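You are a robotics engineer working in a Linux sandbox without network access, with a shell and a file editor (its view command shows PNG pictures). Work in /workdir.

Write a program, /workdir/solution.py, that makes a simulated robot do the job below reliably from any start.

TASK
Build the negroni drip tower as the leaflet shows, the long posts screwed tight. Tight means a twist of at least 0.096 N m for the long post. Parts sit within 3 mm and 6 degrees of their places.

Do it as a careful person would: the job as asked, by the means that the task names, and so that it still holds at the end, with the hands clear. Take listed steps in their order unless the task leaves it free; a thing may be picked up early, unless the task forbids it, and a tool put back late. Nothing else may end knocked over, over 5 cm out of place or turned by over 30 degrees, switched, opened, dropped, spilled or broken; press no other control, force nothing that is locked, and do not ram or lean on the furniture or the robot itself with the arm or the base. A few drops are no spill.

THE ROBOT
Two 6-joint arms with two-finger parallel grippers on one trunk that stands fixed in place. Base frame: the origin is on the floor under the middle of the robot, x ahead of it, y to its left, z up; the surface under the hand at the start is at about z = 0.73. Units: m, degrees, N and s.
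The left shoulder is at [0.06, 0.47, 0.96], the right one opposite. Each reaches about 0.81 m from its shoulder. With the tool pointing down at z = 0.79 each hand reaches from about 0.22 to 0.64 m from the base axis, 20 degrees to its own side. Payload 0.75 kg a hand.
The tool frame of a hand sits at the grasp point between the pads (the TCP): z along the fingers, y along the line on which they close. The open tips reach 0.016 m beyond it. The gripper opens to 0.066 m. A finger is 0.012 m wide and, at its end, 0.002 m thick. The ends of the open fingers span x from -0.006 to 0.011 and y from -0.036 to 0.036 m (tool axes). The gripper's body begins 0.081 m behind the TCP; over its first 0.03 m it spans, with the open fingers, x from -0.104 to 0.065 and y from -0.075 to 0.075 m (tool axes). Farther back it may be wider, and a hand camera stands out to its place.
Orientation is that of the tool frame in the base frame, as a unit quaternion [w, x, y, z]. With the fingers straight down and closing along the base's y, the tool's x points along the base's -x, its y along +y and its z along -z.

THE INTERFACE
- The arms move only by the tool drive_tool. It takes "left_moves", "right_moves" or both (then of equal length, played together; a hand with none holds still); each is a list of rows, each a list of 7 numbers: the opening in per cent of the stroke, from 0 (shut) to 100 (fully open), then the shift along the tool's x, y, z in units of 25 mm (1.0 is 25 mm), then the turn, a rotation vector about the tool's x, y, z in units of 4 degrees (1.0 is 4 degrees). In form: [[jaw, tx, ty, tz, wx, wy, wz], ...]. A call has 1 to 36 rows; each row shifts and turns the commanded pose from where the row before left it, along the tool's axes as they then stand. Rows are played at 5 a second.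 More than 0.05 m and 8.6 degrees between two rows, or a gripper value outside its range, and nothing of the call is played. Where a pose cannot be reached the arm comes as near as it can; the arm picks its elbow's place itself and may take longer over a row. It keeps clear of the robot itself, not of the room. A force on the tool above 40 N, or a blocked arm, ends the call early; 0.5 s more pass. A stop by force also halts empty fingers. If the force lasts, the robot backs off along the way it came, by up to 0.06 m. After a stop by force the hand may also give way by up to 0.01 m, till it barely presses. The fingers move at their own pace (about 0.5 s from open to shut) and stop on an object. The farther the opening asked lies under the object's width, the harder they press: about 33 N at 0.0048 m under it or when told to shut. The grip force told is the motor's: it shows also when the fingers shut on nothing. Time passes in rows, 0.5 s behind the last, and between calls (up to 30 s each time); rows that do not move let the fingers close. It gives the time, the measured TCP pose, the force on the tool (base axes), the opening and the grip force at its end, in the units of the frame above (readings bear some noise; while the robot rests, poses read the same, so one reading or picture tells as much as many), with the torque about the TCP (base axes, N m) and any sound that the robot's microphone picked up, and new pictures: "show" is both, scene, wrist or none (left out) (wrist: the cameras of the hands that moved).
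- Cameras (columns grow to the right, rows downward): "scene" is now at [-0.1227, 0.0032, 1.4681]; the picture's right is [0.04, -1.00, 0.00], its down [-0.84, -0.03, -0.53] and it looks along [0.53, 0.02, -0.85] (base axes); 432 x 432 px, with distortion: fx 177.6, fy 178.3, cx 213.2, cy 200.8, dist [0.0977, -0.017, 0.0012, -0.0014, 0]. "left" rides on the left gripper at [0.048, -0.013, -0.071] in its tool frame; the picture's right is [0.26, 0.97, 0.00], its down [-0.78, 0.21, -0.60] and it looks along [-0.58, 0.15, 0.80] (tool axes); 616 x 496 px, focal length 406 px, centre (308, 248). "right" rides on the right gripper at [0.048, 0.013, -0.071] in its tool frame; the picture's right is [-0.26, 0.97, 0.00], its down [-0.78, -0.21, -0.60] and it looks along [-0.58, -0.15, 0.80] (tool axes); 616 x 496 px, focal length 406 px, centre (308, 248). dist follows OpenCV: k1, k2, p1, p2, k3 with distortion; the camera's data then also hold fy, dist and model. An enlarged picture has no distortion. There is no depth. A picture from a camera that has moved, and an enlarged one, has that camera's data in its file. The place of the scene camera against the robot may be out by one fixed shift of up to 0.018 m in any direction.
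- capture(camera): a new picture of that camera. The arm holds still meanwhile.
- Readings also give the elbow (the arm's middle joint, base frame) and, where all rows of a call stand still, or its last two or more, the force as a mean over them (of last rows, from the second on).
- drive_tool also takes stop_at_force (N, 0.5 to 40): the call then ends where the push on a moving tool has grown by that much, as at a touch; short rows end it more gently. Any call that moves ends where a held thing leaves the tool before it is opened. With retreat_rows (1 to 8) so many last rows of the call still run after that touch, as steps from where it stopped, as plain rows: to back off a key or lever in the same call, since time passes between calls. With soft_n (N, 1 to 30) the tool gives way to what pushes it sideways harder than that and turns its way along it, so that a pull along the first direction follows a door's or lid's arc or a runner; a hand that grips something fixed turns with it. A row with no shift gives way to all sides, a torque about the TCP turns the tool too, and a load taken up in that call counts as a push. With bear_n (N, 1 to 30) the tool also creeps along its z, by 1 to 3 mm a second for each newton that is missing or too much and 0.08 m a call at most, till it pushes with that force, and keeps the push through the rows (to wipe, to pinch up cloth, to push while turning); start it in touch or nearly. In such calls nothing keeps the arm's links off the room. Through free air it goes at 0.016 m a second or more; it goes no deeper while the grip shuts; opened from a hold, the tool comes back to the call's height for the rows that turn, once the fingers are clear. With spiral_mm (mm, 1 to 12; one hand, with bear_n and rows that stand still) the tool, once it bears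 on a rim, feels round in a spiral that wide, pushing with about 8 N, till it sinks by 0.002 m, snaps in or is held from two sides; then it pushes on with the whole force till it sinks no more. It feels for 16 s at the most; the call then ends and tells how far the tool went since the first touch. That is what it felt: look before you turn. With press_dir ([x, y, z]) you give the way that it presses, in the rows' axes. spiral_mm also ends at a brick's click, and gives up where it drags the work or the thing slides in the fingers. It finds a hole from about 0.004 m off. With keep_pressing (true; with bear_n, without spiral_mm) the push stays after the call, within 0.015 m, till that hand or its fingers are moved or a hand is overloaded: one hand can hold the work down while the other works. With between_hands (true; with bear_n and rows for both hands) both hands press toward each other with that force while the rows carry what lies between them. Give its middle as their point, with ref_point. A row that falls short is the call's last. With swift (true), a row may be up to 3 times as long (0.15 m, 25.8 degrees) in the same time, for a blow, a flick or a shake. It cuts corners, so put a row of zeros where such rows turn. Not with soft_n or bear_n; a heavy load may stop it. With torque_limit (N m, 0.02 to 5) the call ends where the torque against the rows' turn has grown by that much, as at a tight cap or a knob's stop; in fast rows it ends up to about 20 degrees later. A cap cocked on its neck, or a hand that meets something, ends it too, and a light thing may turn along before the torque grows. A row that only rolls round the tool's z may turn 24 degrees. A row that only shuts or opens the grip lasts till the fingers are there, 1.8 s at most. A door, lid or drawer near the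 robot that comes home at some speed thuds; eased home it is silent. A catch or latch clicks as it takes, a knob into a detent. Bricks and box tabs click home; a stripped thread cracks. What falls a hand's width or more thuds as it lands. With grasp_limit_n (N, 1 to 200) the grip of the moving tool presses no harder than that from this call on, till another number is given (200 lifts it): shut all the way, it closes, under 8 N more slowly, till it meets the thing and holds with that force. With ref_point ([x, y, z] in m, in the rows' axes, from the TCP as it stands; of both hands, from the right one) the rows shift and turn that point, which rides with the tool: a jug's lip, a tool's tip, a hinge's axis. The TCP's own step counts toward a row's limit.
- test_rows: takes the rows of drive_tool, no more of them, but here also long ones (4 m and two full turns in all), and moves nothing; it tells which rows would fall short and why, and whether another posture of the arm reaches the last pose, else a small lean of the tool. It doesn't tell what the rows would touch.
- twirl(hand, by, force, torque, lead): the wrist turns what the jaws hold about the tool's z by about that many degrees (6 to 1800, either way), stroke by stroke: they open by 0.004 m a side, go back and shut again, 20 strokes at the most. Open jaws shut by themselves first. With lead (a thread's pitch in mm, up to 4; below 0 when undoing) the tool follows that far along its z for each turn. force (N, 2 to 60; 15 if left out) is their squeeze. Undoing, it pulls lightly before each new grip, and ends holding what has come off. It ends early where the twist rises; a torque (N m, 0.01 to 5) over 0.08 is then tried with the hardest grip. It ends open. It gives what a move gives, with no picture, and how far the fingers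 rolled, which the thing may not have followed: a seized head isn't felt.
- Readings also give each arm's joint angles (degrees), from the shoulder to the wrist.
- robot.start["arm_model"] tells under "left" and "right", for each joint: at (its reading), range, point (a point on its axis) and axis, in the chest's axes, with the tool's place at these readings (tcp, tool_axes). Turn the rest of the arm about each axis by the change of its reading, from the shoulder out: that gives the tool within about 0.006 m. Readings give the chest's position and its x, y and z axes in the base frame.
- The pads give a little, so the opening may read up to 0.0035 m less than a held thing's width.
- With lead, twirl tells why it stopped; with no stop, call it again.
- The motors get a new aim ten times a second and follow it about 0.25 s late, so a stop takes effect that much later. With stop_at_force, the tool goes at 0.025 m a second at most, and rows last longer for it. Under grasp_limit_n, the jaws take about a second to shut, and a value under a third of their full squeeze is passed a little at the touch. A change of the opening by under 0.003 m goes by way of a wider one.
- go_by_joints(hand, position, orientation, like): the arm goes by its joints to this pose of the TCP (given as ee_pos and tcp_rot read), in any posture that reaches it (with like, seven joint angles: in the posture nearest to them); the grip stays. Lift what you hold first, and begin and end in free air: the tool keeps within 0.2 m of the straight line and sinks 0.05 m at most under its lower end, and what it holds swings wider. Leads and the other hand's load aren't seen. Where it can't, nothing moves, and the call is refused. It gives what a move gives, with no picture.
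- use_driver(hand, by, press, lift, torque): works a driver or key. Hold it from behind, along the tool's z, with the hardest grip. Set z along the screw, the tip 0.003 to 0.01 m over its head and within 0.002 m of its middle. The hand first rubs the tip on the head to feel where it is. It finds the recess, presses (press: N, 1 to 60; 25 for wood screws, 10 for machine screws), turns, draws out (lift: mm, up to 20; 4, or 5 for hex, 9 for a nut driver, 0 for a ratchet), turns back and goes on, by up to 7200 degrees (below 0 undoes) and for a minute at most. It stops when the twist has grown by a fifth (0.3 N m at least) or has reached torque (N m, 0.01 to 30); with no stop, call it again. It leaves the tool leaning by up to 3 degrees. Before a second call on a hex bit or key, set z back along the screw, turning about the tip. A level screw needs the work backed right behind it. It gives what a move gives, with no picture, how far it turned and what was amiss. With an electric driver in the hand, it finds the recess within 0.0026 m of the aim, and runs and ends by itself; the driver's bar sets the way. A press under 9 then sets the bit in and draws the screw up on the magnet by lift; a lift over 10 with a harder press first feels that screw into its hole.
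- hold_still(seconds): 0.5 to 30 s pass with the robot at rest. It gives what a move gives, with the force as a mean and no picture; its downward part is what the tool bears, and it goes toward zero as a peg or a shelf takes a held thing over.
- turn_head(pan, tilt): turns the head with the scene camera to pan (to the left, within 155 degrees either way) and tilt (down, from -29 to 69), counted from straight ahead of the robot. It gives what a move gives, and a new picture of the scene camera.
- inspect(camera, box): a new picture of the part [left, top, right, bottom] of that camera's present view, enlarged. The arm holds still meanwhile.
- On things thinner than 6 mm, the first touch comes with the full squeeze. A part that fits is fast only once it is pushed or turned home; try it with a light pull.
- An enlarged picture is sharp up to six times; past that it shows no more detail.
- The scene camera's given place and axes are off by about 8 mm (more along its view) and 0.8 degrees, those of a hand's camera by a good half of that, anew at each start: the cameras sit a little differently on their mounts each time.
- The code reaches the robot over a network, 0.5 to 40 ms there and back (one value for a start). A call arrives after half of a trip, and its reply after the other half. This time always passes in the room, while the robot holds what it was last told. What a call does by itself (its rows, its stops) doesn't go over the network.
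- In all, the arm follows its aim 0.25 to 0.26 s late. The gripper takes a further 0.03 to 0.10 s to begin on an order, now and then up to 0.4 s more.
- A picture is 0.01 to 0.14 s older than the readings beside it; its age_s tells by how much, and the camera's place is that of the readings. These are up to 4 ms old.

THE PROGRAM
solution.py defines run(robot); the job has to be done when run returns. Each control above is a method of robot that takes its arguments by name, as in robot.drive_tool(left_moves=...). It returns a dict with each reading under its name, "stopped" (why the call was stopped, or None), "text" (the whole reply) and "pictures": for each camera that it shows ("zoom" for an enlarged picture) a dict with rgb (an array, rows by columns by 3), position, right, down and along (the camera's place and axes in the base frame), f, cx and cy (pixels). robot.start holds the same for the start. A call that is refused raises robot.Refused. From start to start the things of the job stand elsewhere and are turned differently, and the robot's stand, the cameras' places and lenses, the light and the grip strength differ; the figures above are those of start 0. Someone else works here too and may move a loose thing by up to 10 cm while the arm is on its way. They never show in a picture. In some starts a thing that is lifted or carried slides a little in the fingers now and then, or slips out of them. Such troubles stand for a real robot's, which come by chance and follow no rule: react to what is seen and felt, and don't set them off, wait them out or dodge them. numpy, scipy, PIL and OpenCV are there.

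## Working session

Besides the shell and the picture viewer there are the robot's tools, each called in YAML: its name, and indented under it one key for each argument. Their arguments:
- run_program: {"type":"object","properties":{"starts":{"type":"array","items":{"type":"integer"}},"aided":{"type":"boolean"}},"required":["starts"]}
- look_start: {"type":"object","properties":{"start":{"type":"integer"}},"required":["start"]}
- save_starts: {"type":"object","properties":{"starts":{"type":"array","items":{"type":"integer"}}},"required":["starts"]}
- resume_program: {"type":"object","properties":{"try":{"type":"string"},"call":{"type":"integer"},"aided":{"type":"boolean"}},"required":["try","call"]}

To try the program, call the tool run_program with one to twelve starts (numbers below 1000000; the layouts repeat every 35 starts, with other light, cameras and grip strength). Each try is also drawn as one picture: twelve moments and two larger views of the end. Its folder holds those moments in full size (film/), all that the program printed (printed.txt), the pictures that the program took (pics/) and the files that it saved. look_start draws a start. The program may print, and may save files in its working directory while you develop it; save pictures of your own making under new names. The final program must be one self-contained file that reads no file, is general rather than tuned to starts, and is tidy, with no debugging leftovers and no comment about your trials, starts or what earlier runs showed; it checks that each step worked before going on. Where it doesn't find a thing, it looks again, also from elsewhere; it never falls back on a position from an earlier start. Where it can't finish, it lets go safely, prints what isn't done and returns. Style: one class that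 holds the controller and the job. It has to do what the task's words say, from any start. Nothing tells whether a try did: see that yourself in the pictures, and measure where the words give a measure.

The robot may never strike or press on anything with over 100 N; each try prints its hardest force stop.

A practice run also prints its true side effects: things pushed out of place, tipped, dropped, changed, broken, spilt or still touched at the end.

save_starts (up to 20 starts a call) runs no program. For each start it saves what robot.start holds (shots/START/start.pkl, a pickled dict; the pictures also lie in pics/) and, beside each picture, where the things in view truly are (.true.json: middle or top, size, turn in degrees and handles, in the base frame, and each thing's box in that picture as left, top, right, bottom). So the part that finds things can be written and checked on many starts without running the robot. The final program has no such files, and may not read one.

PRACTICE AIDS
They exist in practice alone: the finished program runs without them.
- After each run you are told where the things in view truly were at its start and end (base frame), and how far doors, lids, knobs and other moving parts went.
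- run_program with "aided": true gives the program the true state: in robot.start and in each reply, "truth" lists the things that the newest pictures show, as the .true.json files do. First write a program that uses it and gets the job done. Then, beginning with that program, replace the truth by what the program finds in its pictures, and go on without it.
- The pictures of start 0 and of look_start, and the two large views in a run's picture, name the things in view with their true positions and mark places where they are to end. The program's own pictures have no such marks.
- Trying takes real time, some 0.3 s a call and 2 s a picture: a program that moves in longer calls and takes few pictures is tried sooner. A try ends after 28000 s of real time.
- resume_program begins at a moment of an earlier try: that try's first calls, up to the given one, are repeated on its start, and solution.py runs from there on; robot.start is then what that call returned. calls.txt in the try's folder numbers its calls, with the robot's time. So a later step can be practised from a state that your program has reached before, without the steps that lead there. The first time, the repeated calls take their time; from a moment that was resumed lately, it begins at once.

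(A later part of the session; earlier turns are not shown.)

run_program:
  starts: [137,139,152,153,154,155,156,157,158,159,160]

```text
start 137: the program ran to its end; ended at 1764 s after 727 calls; force stops 0; side effects: none; picture: runs/052_start137/film.png
truly, at the start (base frame, m): tower base middle [0.501, 0.016, 0.743], turned -86.0 degrees; short post middle [0.604, 0.322, 0.801], turned -70.0 degrees; finial middle [0.39, 0.098, 0.743], turned -91.0 degrees; short post middle [0.624, 0.265, 0.801], turned -70.0 degrees; finial middle [0.404, 0.009, 0.743], turned -31.0 degrees; dark shelf middle [0.296, 0.335, 0.749], turned -105.0 degrees; pale shelf middle [0.393, 0.31, 0.749], turned -105.0 degrees; flask middle [0.673, 0.159, 0.763], turned -110.0 degrees; copper funnel middle [0.432, -0.233, 0.746], turned 119.0 degrees; infusion chamber middle [0.447, -0.139, 0.758], turned 65.0 degrees; peel basket middle [0.352, -0.106, 0.748], turned -102.0 degrees; drip spreader middle [0.315, -0.237, 0.737], turned -32.0 degrees; drip valve middle [0.317, -0.414, 0.751], turned -102.0 degrees; reservoir middle [0.638, -0.348, 0.756], turned -102.0 degrees; reservoir lid middle [0.298, -0.343, 0.743], turned 72.0 degrees; long post middle [0.564, 0.435, 0.815], turned 110.0 degrees
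truly, at the end (base frame, m): tower base middle [0.321, 0.054, 0.743], turned -84.0 degrees; short post middle [0.328, -0.012, 0.927], turned -99.0 degrees; finial middle [0.315, 0.119, 0.977], turned -100.0 degrees; short post middle [0.315, 0.119, 0.927], turned -99.0 degrees; finial middle [0.328, -0.012, 0.977], turned 44.0 degrees; dark shelf middle [0.321, 0.054, 0.873], turned -84.0 degrees; pale shelf middle [0.321, 0.054, 0.959], turned -84.0 degrees; flask middle [0.322, 0.054, 0.783], turned -74.0 degrees; copper funnel middle [0.321, 0.054, 0.816], turned 109.0 degrees; infusion chamber middle [0.322, 0.054, 0.886], turned 87.0 degrees; peel basket middle [0.322, 0.054, 0.905], turned 159.0 degrees; drip spreader middle [0.322, 0.054, 0.925], turned -102.0 degrees; drip valve middle [0.316, 0.054, 0.967], turned -85.0 degrees; reservoir middle [0.321, 0.054, 1.004], turned -39.0 degrees; reservoir lid middle [0.321, 0.053, 1.04], turned 3.0 degrees; long post middle [0.328, -0.012, 0.819], turned 62.0 degrees
The tower is built.

start 139: the program ran to its end; ended at 1703 s after 740 calls; force stops 0; side effects: none; picture: runs/052_start139/film.png
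truly, at the start (base frame, m): tower base middle [0.589, 0.105, 0.743], turned -95.0 degrees; short post middle [0.62, 0.354, 0.801], turned -74.0 degrees; finial middle [0.37, 0.129, 0.743], turned -7.0 degrees; short post middle [0.637, 0.296, 0.801], turned -74.0 degrees; finial middle [0.478, 0.198, 0.743], turned -83.0 degrees; dark shelf middle [0.362, 0.378, 0.749], turned -93.0 degrees; pale shelf middle [0.462, 0.373, 0.749], turned -93.0 degrees; flask middle [0.495, -0.074, 0.763], turned -85.0 degrees; copper funnel middle [0.369, -0.011, 0.746], turned 152.0 degrees; infusion chamber middle [0.519, -0.37, 0.758], turned 45.0 degrees; peel basket middle [0.461, 0.078, 0.748], turned -61.0 degrees; drip spreader middle [0.376, -0.111, 0.737], turned 10.0 degrees; drip valve middle [0.497, -0.28, 0.76], turned -86.0 degrees; reservoir middle [0.399, -0.279, 0.76], turned 26.0 degrees; reservoir lid middle [0.461, -0.177, 0.743], turned -155.0 degrees; long post middle [0.586, 0.469, 0.815], turned 106.0 degrees
truly, at the end (base frame, m): tower base middle [0.351, 0.053, 0.743], turned -97.0 degrees; short post middle [0.343, -0.013, 0.927], turned -112.0 degrees; finial middle [0.358, 0.118, 0.977], turned -13.0 degrees; short post middle [0.358, 0.118, 0.927], turned -110.0 degrees; finial middle [0.343, -0.013, 0.977], turned -74.0 degrees; dark shelf middle [0.351, 0.053, 0.873], turned -97.0 degrees; pale shelf middle [0.351, 0.053, 0.959], turned -96.0 degrees; flask middle [0.35, 0.053, 0.783], turned -108.0 degrees; copper funnel middle [0.35, 0.053, 0.816], turned 145.0 degrees; infusion chamber middle [0.351, 0.053, 0.886], turned 129.0 degrees; peel basket middle [0.35, 0.053, 0.905], turned -85.0 degrees; drip spreader middle [0.35, 0.053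, 0.925], turned -73.0 degrees; drip valve middle [0.345, 0.053, 0.967], turned -98.0 degrees; reservoir middle [0.35, 0.053, 1.004], turned 155.0 degrees; reservoir lid middle [0.35, 0.052, 1.04], turned -72.0 degrees; long post middle [0.343, -0.013, 0.819], turned 138.0 degrees
The tower is built.

start 152: the program ran to its end; ended at 1688 s after 706 calls; force stops 0; side effects: none; picture: runs/052_start152/film.png
truly, at the start (base frame, m): tower base middle [0.52, -0.079, 0.743], turned -175.0 degrees; short post middle [0.598, 0.187, 0.801], turned -98.0 degrees; finial middle [0.351, 0.063, 0.743], turned 173.0 degrees; short post middle [0.59, 0.127, 0.801], turned -98.0 degrees; dark shelf middle [0.369, 0.293, 0.749], turned -96.0 degrees; pale shelf middle [0.468, 0.283, 0.749], turned -96.0 degrees; flask middle [0.407, -0.205, 0.763], turned 1.0 degrees; copper funnel middle [0.313, -0.057, 0.746], turned 93.0 degrees; infusion chamber middle [0.629, -0.244, 0.758], turned 94.0 degrees; peel basket middle [0.454, 0.135, 0.748], turned 23.0 degrees; drip spreader middle [0.316, -0.258, 0.737], turned -18.0 degrees; drip valve middle [0.447, -0.274, 0.751], turned -101.0 degrees; reservoir middle [0.452, -0.468, 0.76], turned 103.0 degrees; reservoir lid middle [0.335, -0.335, 0.743], turned 174.0 degrees; long post middle [0.614, 0.306, 0.815], turned 82.0 degrees; long post middle [0.606, 0.246, 0.815], turned 82.0 degrees
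truly, at the end (base frame, m): tower base middle [0.329, 0.027, 0.743], turned -177.0 degrees; short post middle [0.263, 0.024, 0.927], turned -102.0 degrees; finial middle [0.263, 0.024, 0.977], turned 158.0 degrees; short post middle [0.395, 0.031, 0.927], turned -72.0 degrees; finial middle [0.395, 0.031, 0.977], turned -83.0 degrees; dark shelf middle [0.329, 0.028, 0.873], turned 3.0 degrees; pale shelf middle [0.329, 0.027, 0.959], turned 3.0 degrees; flask middle [0.33, 0.027, 0.783], turned 111.0 degrees; copper funnel middle [0.331, 0.026, 0.816], turned 141.0 degrees; infusion chamber middle [0.33, 0.028, 0.886], turned 161.0 degrees; peel basket middle [0.329, 0.029, 0.905], turned 44.0 degrees; drip spreader middle [0.329, 0.029, 0.925], turned -60.0 degrees; drip valve middle [0.329, 0.032, 0.967], turned -177.0 degrees; reservoir middle [0.329, 0.027, 1.004], turned 106.0 degrees; reservoir lid middle [0.329, 0.027, 1.04], turned 102.0 degrees; long post middle [0.264, 0.024, 0.819], turned 26.0 degrees
The tower is built.

start 153: the program ran to its end; ended at 1478 s after 661 calls; force stops 0; side effects: none; picture: runs/052_start153/film.png
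truly, at the start (base frame, m): tower base middle [0.519, 0.08, 0.743], turned 7.0 degrees; short post middle [0.679, 0.268, 0.801], turned -66.0 degrees; finial middle [0.364, -0.021, 0.743], turned 75.0 degrees; short post middle [0.703, 0.213, 0.801], turned -66.0 degrees; finial middle [0.468, -0.208, 0.743], turned 135.0 degrees; dark shelf middle [0.424, 0.269, 0.749], turned -76.0 degrees; pale shelf middle [0.521, 0.294, 0.749], turned -76.0 degrees; flask middle [0.405, -0.126, 0.763], turned 25.0 degrees; copper funnel middle [0.53, -0.095, 0.746], turned 71.0 degrees; infusion chamber middle [0.648, -0.397, 0.758], turned -165.0 degrees; peel basket middle [0.354, -0.399, 0.748], turned -110.0 degrees; drip spreader middle [0.288, -0.169, 0.737], turned -86.0 degrees; drip valve middle [0.439, -0.048, 0.751], turned 39.0 degrees; reservoir middle [0.313, -0.303, 0.76], turned 41.0 degrees; reservoir lid middle [0.285, -0.045, 0.743], turned 3.0 degrees; long post middle [0.631, 0.378, 0.815], turned 114.0 degrees
truly, at the end (base frame, m): tower base middle [0.345, 0.074, 0.743], turned 8.0 degrees; short post middle [0.28, 0.065, 0.927], turned -112.0 degrees; finial middle [0.41, 0.083, 0.977], turned 23.0 degrees; short post middle [0.411, 0.083, 0.927], turned -126.0 degrees; finial middle [0.28, 0.065, 0.977], turned -143.0 degrees; dark shelf middle [0.345, 0.074, 0.873], turned 8.0 degrees; pale shelf middle [0.346, 0.074, 0.959], turned 8.0 degrees; drip spreader middle [0.344, 0.074, 0.925], turned -168.0 degrees; drip valve middle [0.346, 0.069, 0.967], turned 9.0 degrees; reservoir middle [0.345, 0.074, 1.004], turned 167.0 degrees; reservoir lid middle [0.345, 0.074, 1.04], turned -94.0 degrees; long post middle [0.28, 0.065, 0.819], turned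 64.0 degrees; valve block middle [0.43, -0.33, 0.744], turned -90.0 degrees; shelf rest middle [0.472, 0.282, 0.737], turned -76.0 degrees
The tower is built.

start 154: the program ran to its end; ended at 1839 s after 781 calls; force stops 0; side effects: none; picture: runs/052_start154/film.png
truly, at the start (base frame, m): tower base middle [0.344, 0.125, 0.743], turned -179.0 degrees; short post middle [0.614, 0.278, 0.801], turned -124.0 degrees; finial middle [0.39, 0.031, 0.743], turned 133.0 degrees; short post middle [0.58, 0.229, 0.801], turned -124.0 degrees; finial middle [0.374, -0.011, 0.743], turned -132.0 degrees; dark shelf middle [0.359, 0.419, 0.749], turned -118.0 degrees; pale shelf middle [0.447, 0.372, 0.749], turned -118.0 degrees; flask middle [0.398, -0.151, 0.763], turned 43.0 degrees; copper funnel middle [0.603, 0.082, 0.746], turned 159.0 degrees; infusion chamber middle [0.461, -0.013, 0.758], turned -36.0 degrees; peel basket middle [0.298, -0.229, 0.748], turned 166.0 degrees; drip spreader middle [0.278, -0.085, 0.737], turned -57.0 degrees; drip valve middle [0.395, -0.356, 0.751], turned -123.0 degrees; reservoir middle [0.599, -0.287, 0.756], turned 83.0 degrees; reservoir lid middle [0.284, -0.003, 0.743], turned -75.0 degrees; long post middle [0.682, 0.377, 0.815], turned 56.0 degrees
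truly, at the end (base frame, m): tower base middle [0.344, 0.126, 0.743], turned -180.0 degrees; short post middle [0.278, 0.126, 0.927], turned -136.0 degrees; finial middle [0.41, 0.127, 0.977], turned 88.0 degrees; short post middle [0.41, 0.127, 0.927], turned -132.0 degrees; finial middle [0.278, 0.126, 0.977], turned -161.0 degrees; dark shelf middle [0.344, 0.126, 0.873], turned -180.0 degrees; pale shelf middle [0.344, 0.126, 0.959], turned -179.0 degrees; flask middle [0.344, 0.127, 0.783], turned -15.0 degrees; copper funnel middle [0.344, 0.126, 0.816], turned 105.0 degrees; infusion chamber middle [0.345, 0.126, 0.886], turned -43.0 degrees; peel basket middle [0.345, 0.126, 0.905], turned 61.0 degrees; drip spreader middle [0.344, 0.127, 0.925], turned 4.0 degrees; drip valve middle [0.344, 0.132, 0.967], turned -180.0 degrees; reservoir middle [0.344, 0.126, 1.004], turned 173.0 degrees; reservoir lid middle [0.344, 0.126, 1.04], turned -90.0 degrees; long post middle [0.278, 0.126, 0.819], turned 39.0 degrees
The tower is built.

start 155: the program ran to its end; ended at 1587 s after 665 calls; force stops 0; side effects: none; picture: runs/052_start155/film.png
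truly, at the start (base frame, m): tower base middle [0.386, 0.028, 0.743], turned -94.0 degrees; short post middle [0.538, 0.265, 0.801], turned -67.0 degrees; finial middle [0.535, -0.054, 0.743], turned -104.0 degrees; short post middle [0.561, 0.21, 0.801], turned -67.0 degrees; finial middle [0.284, 0.085, 0.743], turned -75.0 degrees; dark shelf middle [0.243, 0.248, 0.749], turned -87.0 degrees; pale shelf middle [0.343, 0.254, 0.749], turned -87.0 degrees; flask middle [0.614, -0.018, 0.763], turned 167.0 degrees; copper funnel middle [0.554, -0.346, 0.746], turned 54.0 degrees; infusion chamber middle [0.547, -0.142, 0.758], turned -179.0 degrees; peel basket middle [0.345, -0.198, 0.748], turned -79.0 degrees; drip spreader middle [0.274, -0.118, 0.737], turned 17.0 degrees; drip valve middle [0.276, -0.39, 0.751], turned -120.0 degrees; reservoir middle [0.425, -0.446, 0.755], turned -13.0 degrees; reservoir lid middle [0.256, -0.285, 0.743], turned 4.0 degrees; long post middle [0.49, 0.375, 0.815], turned 113.0 degrees
truly, at the end (base frame, m): tower base middle [0.317, 0.025, 0.743], turned -91.0 degrees; short post middle [0.316, -0.041, 0.927], turned -106.0 degrees; finial middle [0.316, -0.04, 0.977], turned -75.0 degrees; short post middle [0.318, 0.091, 0.927], turned -91.0 degrees; finial middle [0.318, 0.092, 0.977], turned -31.0 degrees; dark shelf middle [0.317, 0.025, 0.873], turned -91.0 degrees; pale shelf middle [0.317, 0.026, 0.959], turned -91.0 degrees; flask middle [0.317, 0.026, 0.783], turned 122.0 degrees; copper funnel middle [0.317, 0.026, 0.816], turned 84.0 degrees; infusion chamber middle [0.317, 0.025, 0.886], turned -165.0 degrees; peel basket middle [0.317, 0.025, 0.905], turned -80.0 degrees; drip spreader middle [0.317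, 0.024, 0.925], turned -28.0 degrees; drip valve middle [0.312, 0.026, 0.967], turned -90.0 degrees; reservoir middle [0.317, 0.026, 1.004], turned -113.0 degrees; reservoir lid middle [0.317, 0.025, 1.04], turned -87.0 degrees; long post middle [0.316, -0.041, 0.819], turned 70.0 degrees
The tower is built.

start 156: the program ran to its end; ended at 1641 s after 708 calls; force stops 0; side effects: none; picture: runs/052_start156/film.png
truly, at the start (base frame, m): tower base middle [0.503, 0.031, 0.743], turned -24.0 degrees; short post middle [0.691, 0.265, 0.801], turned -60.0 degrees; finial middle [0.359, 0.039, 0.743], turned -14.0 degrees; short post middle [0.721, 0.213, 0.801], turned -60.0 degrees; finial middle [0.437, 0.212, 0.743], turned 163.0 degrees; dark shelf middle [0.331, 0.381, 0.749], turned -108.0 degrees; pale shelf middle [0.426, 0.35, 0.749], turned -108.0 degrees; flask middle [0.387, -0.118, 0.763], turned 93.0 degrees; copper funnel middle [0.607, -0.166, 0.746], turned 13.0 degrees; infusion chamber middle [0.445, -0.219, 0.758], turned 177.0 degrees; peel basket middle [0.289, -0.209, 0.748], turned 95.0 degrees; drip spreader middle [0.378, -0.22, 0.737], turned 178.0 degrees; drip valve middle [0.32, -0.397, 0.751], turned -155.0 degrees; reservoir middle [0.604, -0.345, 0.755], turned -105.0 degrees; reservoir lid middle [0.476, -0.421, 0.743], turned 27.0 degrees; long post middle [0.632, 0.369, 0.815], turned 120.0 degrees
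truly, at the end (base frame, m): tower base middle [0.372, 0.077, 0.743], turned -22.0 degrees; finial middle [0.311, 0.101, 0.977], turned -50.0 degrees; short post middle [0.311, 0.101, 0.927], turned 9.0 degrees; dark shelf middle [0.372, 0.077, 0.873], turned -22.0 degrees; pale shelf middle [0.373, 0.077, 0.959], turned -21.0 degrees; flask middle [0.372, 0.077, 0.783], turned -167.0 degrees; infusion chamber middle [0.372, 0.077, 0.886], turned -98.0 degrees; drip valve middle [0.371, 0.072, 0.967], turned -20.0 degrees; reservoir middle [0.373, 0.077, 1.004], turned -35.0 degrees; reservoir lid middle [0.373, 0.077, 1.04], turned -40.0 degrees; long post middle [0.433, 0.053, 0.819], turned 64.0 degrees; long post middle [0.311, 0.101, 0.819], turned 38.0 degrees; shelf rest middle [0.379, 0.365, 0.737], turned -108.0 degrees; valve block middle [0.43, -0.33, 0.744], turned -90.0 degrees
The tower is built.

start 157: the program ran to its end; ended at 1647 s after 696 calls; force stops 0; side effects: none; picture: runs/052_start157/film.png
truly, at the start (base frame, m): tower base middle [0.486, 0.064, 0.743], turned -91.0 degrees; short post middle [0.644, 0.213, 0.801], turned -93.0 degrees; finial middle [0.426, -0.158, 0.743], turned 117.0 degrees; short post middle [0.64, 0.153, 0.801], turned -93.0 degrees; finial middle [0.418, -0.075, 0.743], turned -3.0 degrees; dark shelf middle [0.337, 0.304, 0.749], turned -78.0 degrees; pale shelf middle [0.435, 0.324, 0.749], turned -78.0 degrees; flask middle [0.28, 0.112, 0.763], turned -169.0 degrees; copper funnel middle [0.601, -0.382, 0.746], turned 39.0 degrees; infusion chamber middle [0.562, -0.208, 0.765], turned -96.0 degrees; peel basket middle [0.61, 0.037, 0.748], turned -99.0 degrees;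 drip spreader middle [0.303, -0.25, 0.737], turned -94.0 degrees; drip valve middle [0.288, -0.362, 0.751], turned -80.0 degrees; reservoir middle [0.334, -0.18, 0.76], turned -88.0 degrees; reservoir lid middle [0.482, -0.44, 0.743], turned -172.0 degrees; long post middle [0.651, 0.332, 0.815], turned 87.0 degrees
truly, at the end (base frame, m): tower base middle [0.31, 0.042, 0.743], turned -90.0 degrees; short post middle [0.31, -0.024, 0.927], turned -135.0 degrees; finial middle [0.31, 0.108, 0.977], turned 74.0 degrees; short post middle [0.31, 0.108, 0.927], turned -104.0 degrees; finial middle [0.31, -0.024, 0.977], turned -19.0 degrees; dark shelf middle [0.31, 0.042, 0.873], turned -90.0 degrees; pale shelf middle [0.31, 0.042, 0.959], turned -90.0 degrees; flask middle [0.31, 0.042, 0.783], turned 179.0 degrees; copper funnel middle [0.311, 0.042, 0.816], turned 69.0 degrees; infusion chamber middle [0.31, 0.042, 0.886], turned -52.0 degrees; peel basket middle [0.31, 0.042, 0.905], turned -99.0 degrees; drip spreader middle [0.311, 0.043, 0.925], turned 70.0 degrees; drip valve middle [0.305, 0.042, 0.967], turned -89.0 degrees; reservoir middle [0.31, 0.043, 1.004], turned -12.0 degrees; reservoir lid middle [0.309, 0.043, 1.04], turned 13.0 degrees; long post middle [0.31, -0.024, 0.819], turned 22.0 degrees
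The tower is built.

start 158: the program ran to its end; ended at 1613 s after 719 calls; force stops 0; side effects: none; picture: runs/052_start158/film.png
truly, at the start (base frame, m): tower base middle [0.625, 0.086, 0.743], turned 0.0 degrees; short post middle [0.585, 0.303, 0.801], turned -97.0 degrees; finial middle [0.533, -0.048, 0.743], turned -26.0 degrees; short post middle [0.578, 0.243, 0.801], turned -97.0 degrees; dark shelf middle [0.373, 0.315, 0.749], turned -99.0 degrees; pale shelf middle [0.472, 0.299, 0.749], turned -99.0 degrees; flask middle [0.427, -0.469, 0.763], turned 174.0 degrees; copper funnel middle [0.509, -0.414, 0.746], turned -38.0 degrees; infusion chamber middle [0.603, -0.264, 0.758], turned -9.0 degrees; peel basket middle [0.405, -0.23, 0.748], turned 145.0 degrees; drip spreader middle [0.434, 0.011, 0.737], turned -87.0 degrees; drip valve middle [0.344, -0.302, 0.751], turned 159.0 degrees; reservoir middle [0.577, -0.393, 0.76], turned -6.0 degrees; reservoir lid middle [0.335, -0.389, 0.743], turned -21.0 degrees; long post middle [0.599, 0.422, 0.815], turned 83.0 degrees; long post middle [0.592, 0.363, 0.815], turned 83.0 degrees
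truly, at the end (base frame, m): tower base middle [0.348, 0.043, 0.743], turned 3.0 degrees; short post middle [0.282, 0.04, 0.927], turned -73.0 degrees; finial middle [0.282, 0.04, 0.977], turned -47.0 degrees; finial middle [0.414, 0.046, 0.977], turned -44.0 degrees; dark shelf middle [0.348, 0.043, 0.873], turned 3.0 degrees; pale shelf middle [0.348, 0.043, 0.959], turned 3.0 degrees; drip valve middle [0.348, 0.038, 0.967], turned 3.0 degrees; reservoir middle [0.348, 0.043, 1.004], turned 105.0 degrees; reservoir lid middle [0.348, 0.043, 1.04], turned 117.0 degrees; long post middle [0.282, 0.04, 0.819], turned 32.0 degrees; valve block middle [0.43, -0.33, 0.744], turned -90.0 degrees; shelf rest middle [0.423, 0.307, 0.737], turned -99.0 degrees; post block middle [0.588, 0.333, 0.747], turned -96.0 degrees
The tower is built.

start 159: the program ran to its end; ended at 1667 s after 704 calls; force stops 0; side effects: none; picture: runs/052_start159/film.png
truly, at the start (base frame, m): tower base middle [0.516, -0.022, 0.743], turned 148.0 degrees; short post middle [0.646, 0.202, 0.801], turned -114.0 degrees; finial middle [0.353, 0.018, 0.743], turned -105.0 degrees; short post middle [0.622, 0.147, 0.801], turned -114.0 degrees; dark shelf middle [0.356, 0.246, 0.749], turned -91.0 degrees; pale shelf middle [0.456, 0.245, 0.749], turned -91.0 degrees; flask middle [0.339, 0.1, 0.763], turned -24.0 degrees; copper funnel middle [0.348, -0.369, 0.746], turned 93.0 degrees; infusion chamber middle [0.439, -0.297, 0.758], turned -35.0 degrees; peel basket middle [0.328, -0.09, 0.748], turned 49.0 degrees; drip spreader middle [0.289, -0.207, 0.737], turned -10.0 degrees; drip valve middle [0.49, -0.456, 0.751], turned 35.0 degrees; reservoir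 middle [0.636, -0.39, 0.757], turned 90.0 degrees; reservoir lid middle [0.452, -0.186, 0.743], turned -113.0 degrees; long post middle [0.695, 0.311, 0.815], turned 66.0 degrees; long post middle [0.67, 0.257, 0.815], turned 66.0 degrees
truly, at the end (base frame, m): tower base middle [0.357, 0.016, 0.743], turned 142.0 degrees; short post middle [0.41, -0.025, 0.927], turned -128.0 degrees; finial middle [0.41, -0.024, 0.977], turned -114.0 degrees; short post middle [0.306, 0.057, 0.927], turned -158.0 degrees; finial middle [0.305, 0.057, 0.977], turned -55.0 degrees; dark shelf middle [0.357, 0.016, 0.873], turned -38.0 degrees; pale shelf middle [0.358, 0.016, 0.959], turned -38.0 degrees; flask middle [0.357, 0.016, 0.783], turned -48.0 degrees; copper funnel middle [0.358, 0.016, 0.816], turned 83.0 degrees; infusion chamber middle [0.357, 0.016, 0.886], turned -29.0 degrees; peel basket middle [0.357, 0.016, 0.905], turned 85.0 degrees; drip spreader middle [0.357, 0.016, 0.925], turned -95.0 degrees; drip valve middle [0.361, 0.021, 0.967], turned 143.0 degrees; reservoir middle [0.357, 0.017, 1.004], turned 172.0 degrees; reservoir lid middle [0.358, 0.017, 1.04], turned -168.0 degrees; long post middle [0.409, -0.025, 0.819], turned 14.0 degrees
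The tower is built.

start 160: the program ran to its end; ended at 1562 s after 682 calls; force stops 0; side effects: none; picture: runs/052_start160/film.png
truly, at the start (base frame, m): tower base middle [0.47, 0.05, 0.743], turned -90.0 degrees; short post middle [0.671, 0.244, 0.801], turned -60.0 degrees; finial middle [0.316, 0.108, 0.743], turned 67.0 degrees; short post middle [0.7, 0.192, 0.801], turned -60.0 degrees; finial middle [0.59, 0.084, 0.743], turned -118.0 degrees; dark shelf middle [0.412, 0.337, 0.749], turned -77.0 degrees; pale shelf middle [0.509, 0.36, 0.749], turned -77.0 degrees; flask middle [0.613, -0.011, 0.763], turned -79.0 degrees; copper funnel middle [0.6, -0.228, 0.746], turned -31.0 degrees; infusion chamber middle [0.309, -0.378, 0.758], turned -25.0 degrees; peel basket middle [0.303, -0.187, 0.748], turned 90.0 degrees; drip spreader middle [0.331, -0.057, 0.737], turned 166.0 degrees; drip valve middle [0.638, -0.331, 0.751], turned -104.0 degrees; reservoir middle [0.455, -0.423, 0.76], turned 2.0 degrees; reservoir lid middle [0.439, -0.161, 0.743], turned -48.0 degrees; long post middle [0.611, 0.348, 0.815], turned 120.0 degrees
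truly, at the end (base frame, m): tower base middle [0.311, 0.028, 0.743], turned -91.0 degrees; short post middle [0.31, -0.039, 0.927], turned -135.0 degrees; finial middle [0.313, 0.094, 0.977], turned 66.0 degrees; short post middle [0.313, 0.094, 0.927], turned -180.0 degrees; finial middle [0.31, -0.039, 0.977], turned -180.0 degrees; dark shelf middle [0.311, 0.027, 0.873], turned -91.0 degrees; pale shelf middle [0.311, 0.027, 0.959], turned -91.0 degrees; flask middle [0.312, 0.028, 0.783], turned -125.0 degrees; copper funnel middle [0.312, 0.028, 0.816], turned 13.0 degrees; infusion chamber middle [0.311, 0.028, 0.886], turned 111.0 degrees; peel basket middle [0.311, 0.027, 0.905], turned 168.0 degrees; drip spreader middle [0.312, 0.027, 0.925], turned 140.0 degrees; drip valve middle [0.306, 0.027, 0.967], turned -92.0 degrees; reservoir middle [0.311, 0.027, 1.004], turned 121.0 degrees; reservoir lid middle [0.312, 0.026, 1.04], turned 10.0 degrees; long post middle [0.31, -0.038, 0.819], turned 74.0 degrees
The tower is built.
```

```bash
cd /workdir && cat > /tmp/t.py <<'E'
import glob,cv2,numpy as np
ims=[]
for s in (142,143,144,145,149,151,153,156,158):
    fs=sorted(f for f in glob.glob(f'/workdir/runs/05*_start{s}/pics/*.png') if 'left' in f or 'right' in f)
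    im=cv2.resize((255*(cv2.imread(fs[-1])/255.)**.7).astype(np.uint8),(500,402));cv2.putText(im,str(s),(5,395),0,.8,(0,255,255),2);ims.append(im)
cv2.imwrite('/tmp/b.png',np.vstack([np.hstack(ims[i:i+3]) for i in (0,3,6)]))
E
python3 /tmp/t.py; md5sum solution.py runs/052_start160/solution.py runs/050_start126/solution.py; cat runs/05[012]_*/printed.txt | sort | uniq -c; grep -n "open(\|pickle\|truth\|print(\|^import\|^from\|^class" solution.py; grep -n -i "#.*\(start\|trial\|run \|earlier\)" solution.py; sed -n 1,30p solution.py
```

```text
4074ce12c4a26a97e9db046f0b84fba1  solution.py
4074ce12c4a26a97e9db046f0b84fba1  runs/052_start160/solution.py
4074ce12c4a26a97e9db046f0b84fba1  runs/050_start126/solution.py
     35 The tower is built.
8:import itertools
9:from contextlib import suppress
10:from copy import copy
11:from types import SimpleNamespace as Record
13:import cv2
14:import numpy as np
15:from scipy.linalg import block_diag
16:from scipy.spatial import ConvexHull
17:from scipy.spatial.transform import Rotation
557:class Failure(Exception):
561:class Hopeless(Failure):
565:class TowerBuilder:
2338:                print(f"The {name} may not sit quite right.")
2487:                    print("The tower is built.")
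2498:            print("The hands are not clear:", error)
2499:        print(f"Not done: {', '.join(self.undone()) or 'the last check'} ({trouble})")
"""Builds the negroni drip tower.

Lengths are in millimetres and angles in radians unless a name says otherwise.
Poses are 4 x 4 matrices. One Kalman filter holds the errors of the arms and
cameras together with the poses of all things; it is fed by fitting the outlines
of the known shapes to the pictures.
"""
import itertools
from contextlib import suppress
from copy import copy
from types import SimpleNamespace as Record

import cv2
import numpy as np
from scipy.linalg import block_diag
from scipy.spatial import ConvexHull
from scipy.spatial.transform import Rotation

DEG = np.pi / 180
TABLE = 730.0
SIDE = {"left": -1, "right": 1}
OTHER = {"left": "right", "right": "left"}
UP = np.array([0.0, 0.0, 1.0])
WORKSPACE = np.array([*itertools.product((190, 820), (-690, 560), (TABLE, TABLE + 60)), (880, 0, TABLE + 280)])
EDGE, BRIGHT_LINE, DARK_LINE = range(3)
LINE_WIDTH, CLOSE_UP, TILE = 1.5, 2.3, 0.22
BACK, LIFT, HOVER = 58.0, 36.0, 22.0
IN_HAND = [0.3 * DEG, 1.0 * DEG, 0.3 * DEG, 0.8, 0.25, 0.8]
SLID = [0.6 * DEG, 11 * DEG, 0.6 * DEG, 3.0, 0.3, 3.5]
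CREPT, PUSHED = [0, 0, 0.3 * DEG, 0.5, 0.5, 0], [0, 0, 3 * DEG, 7, 7, 0]
```

View /tmp/b.png

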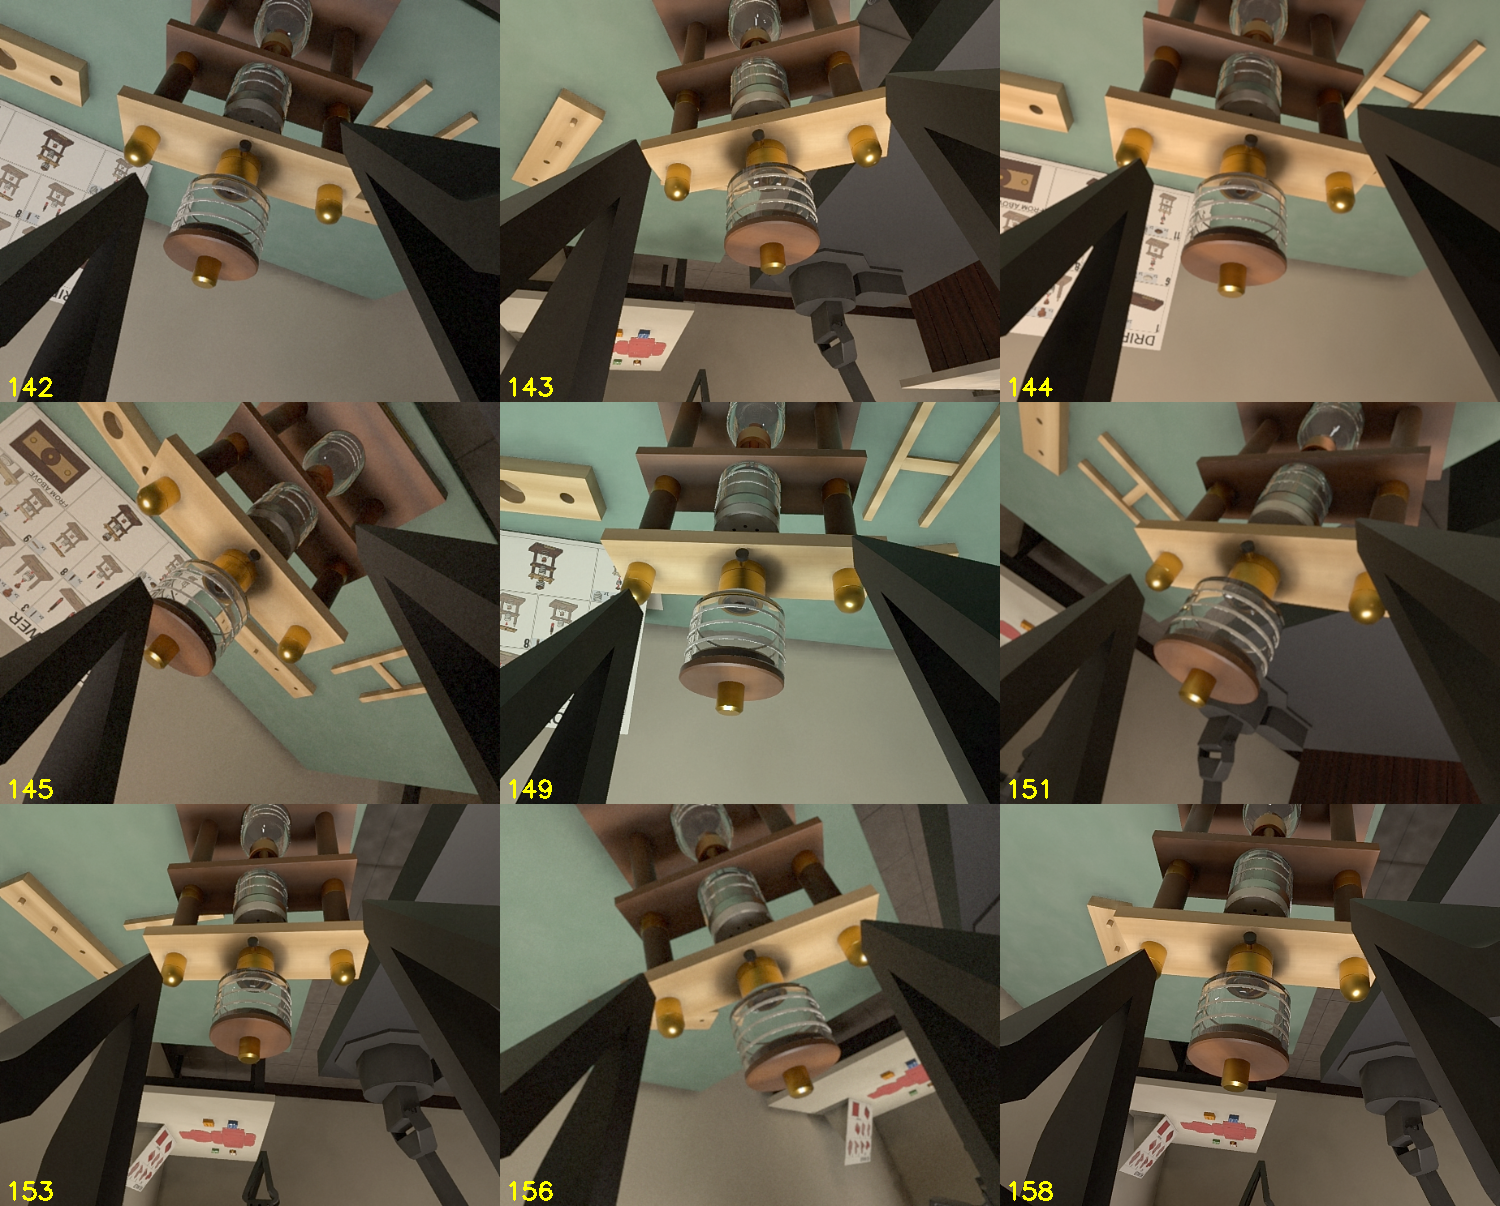

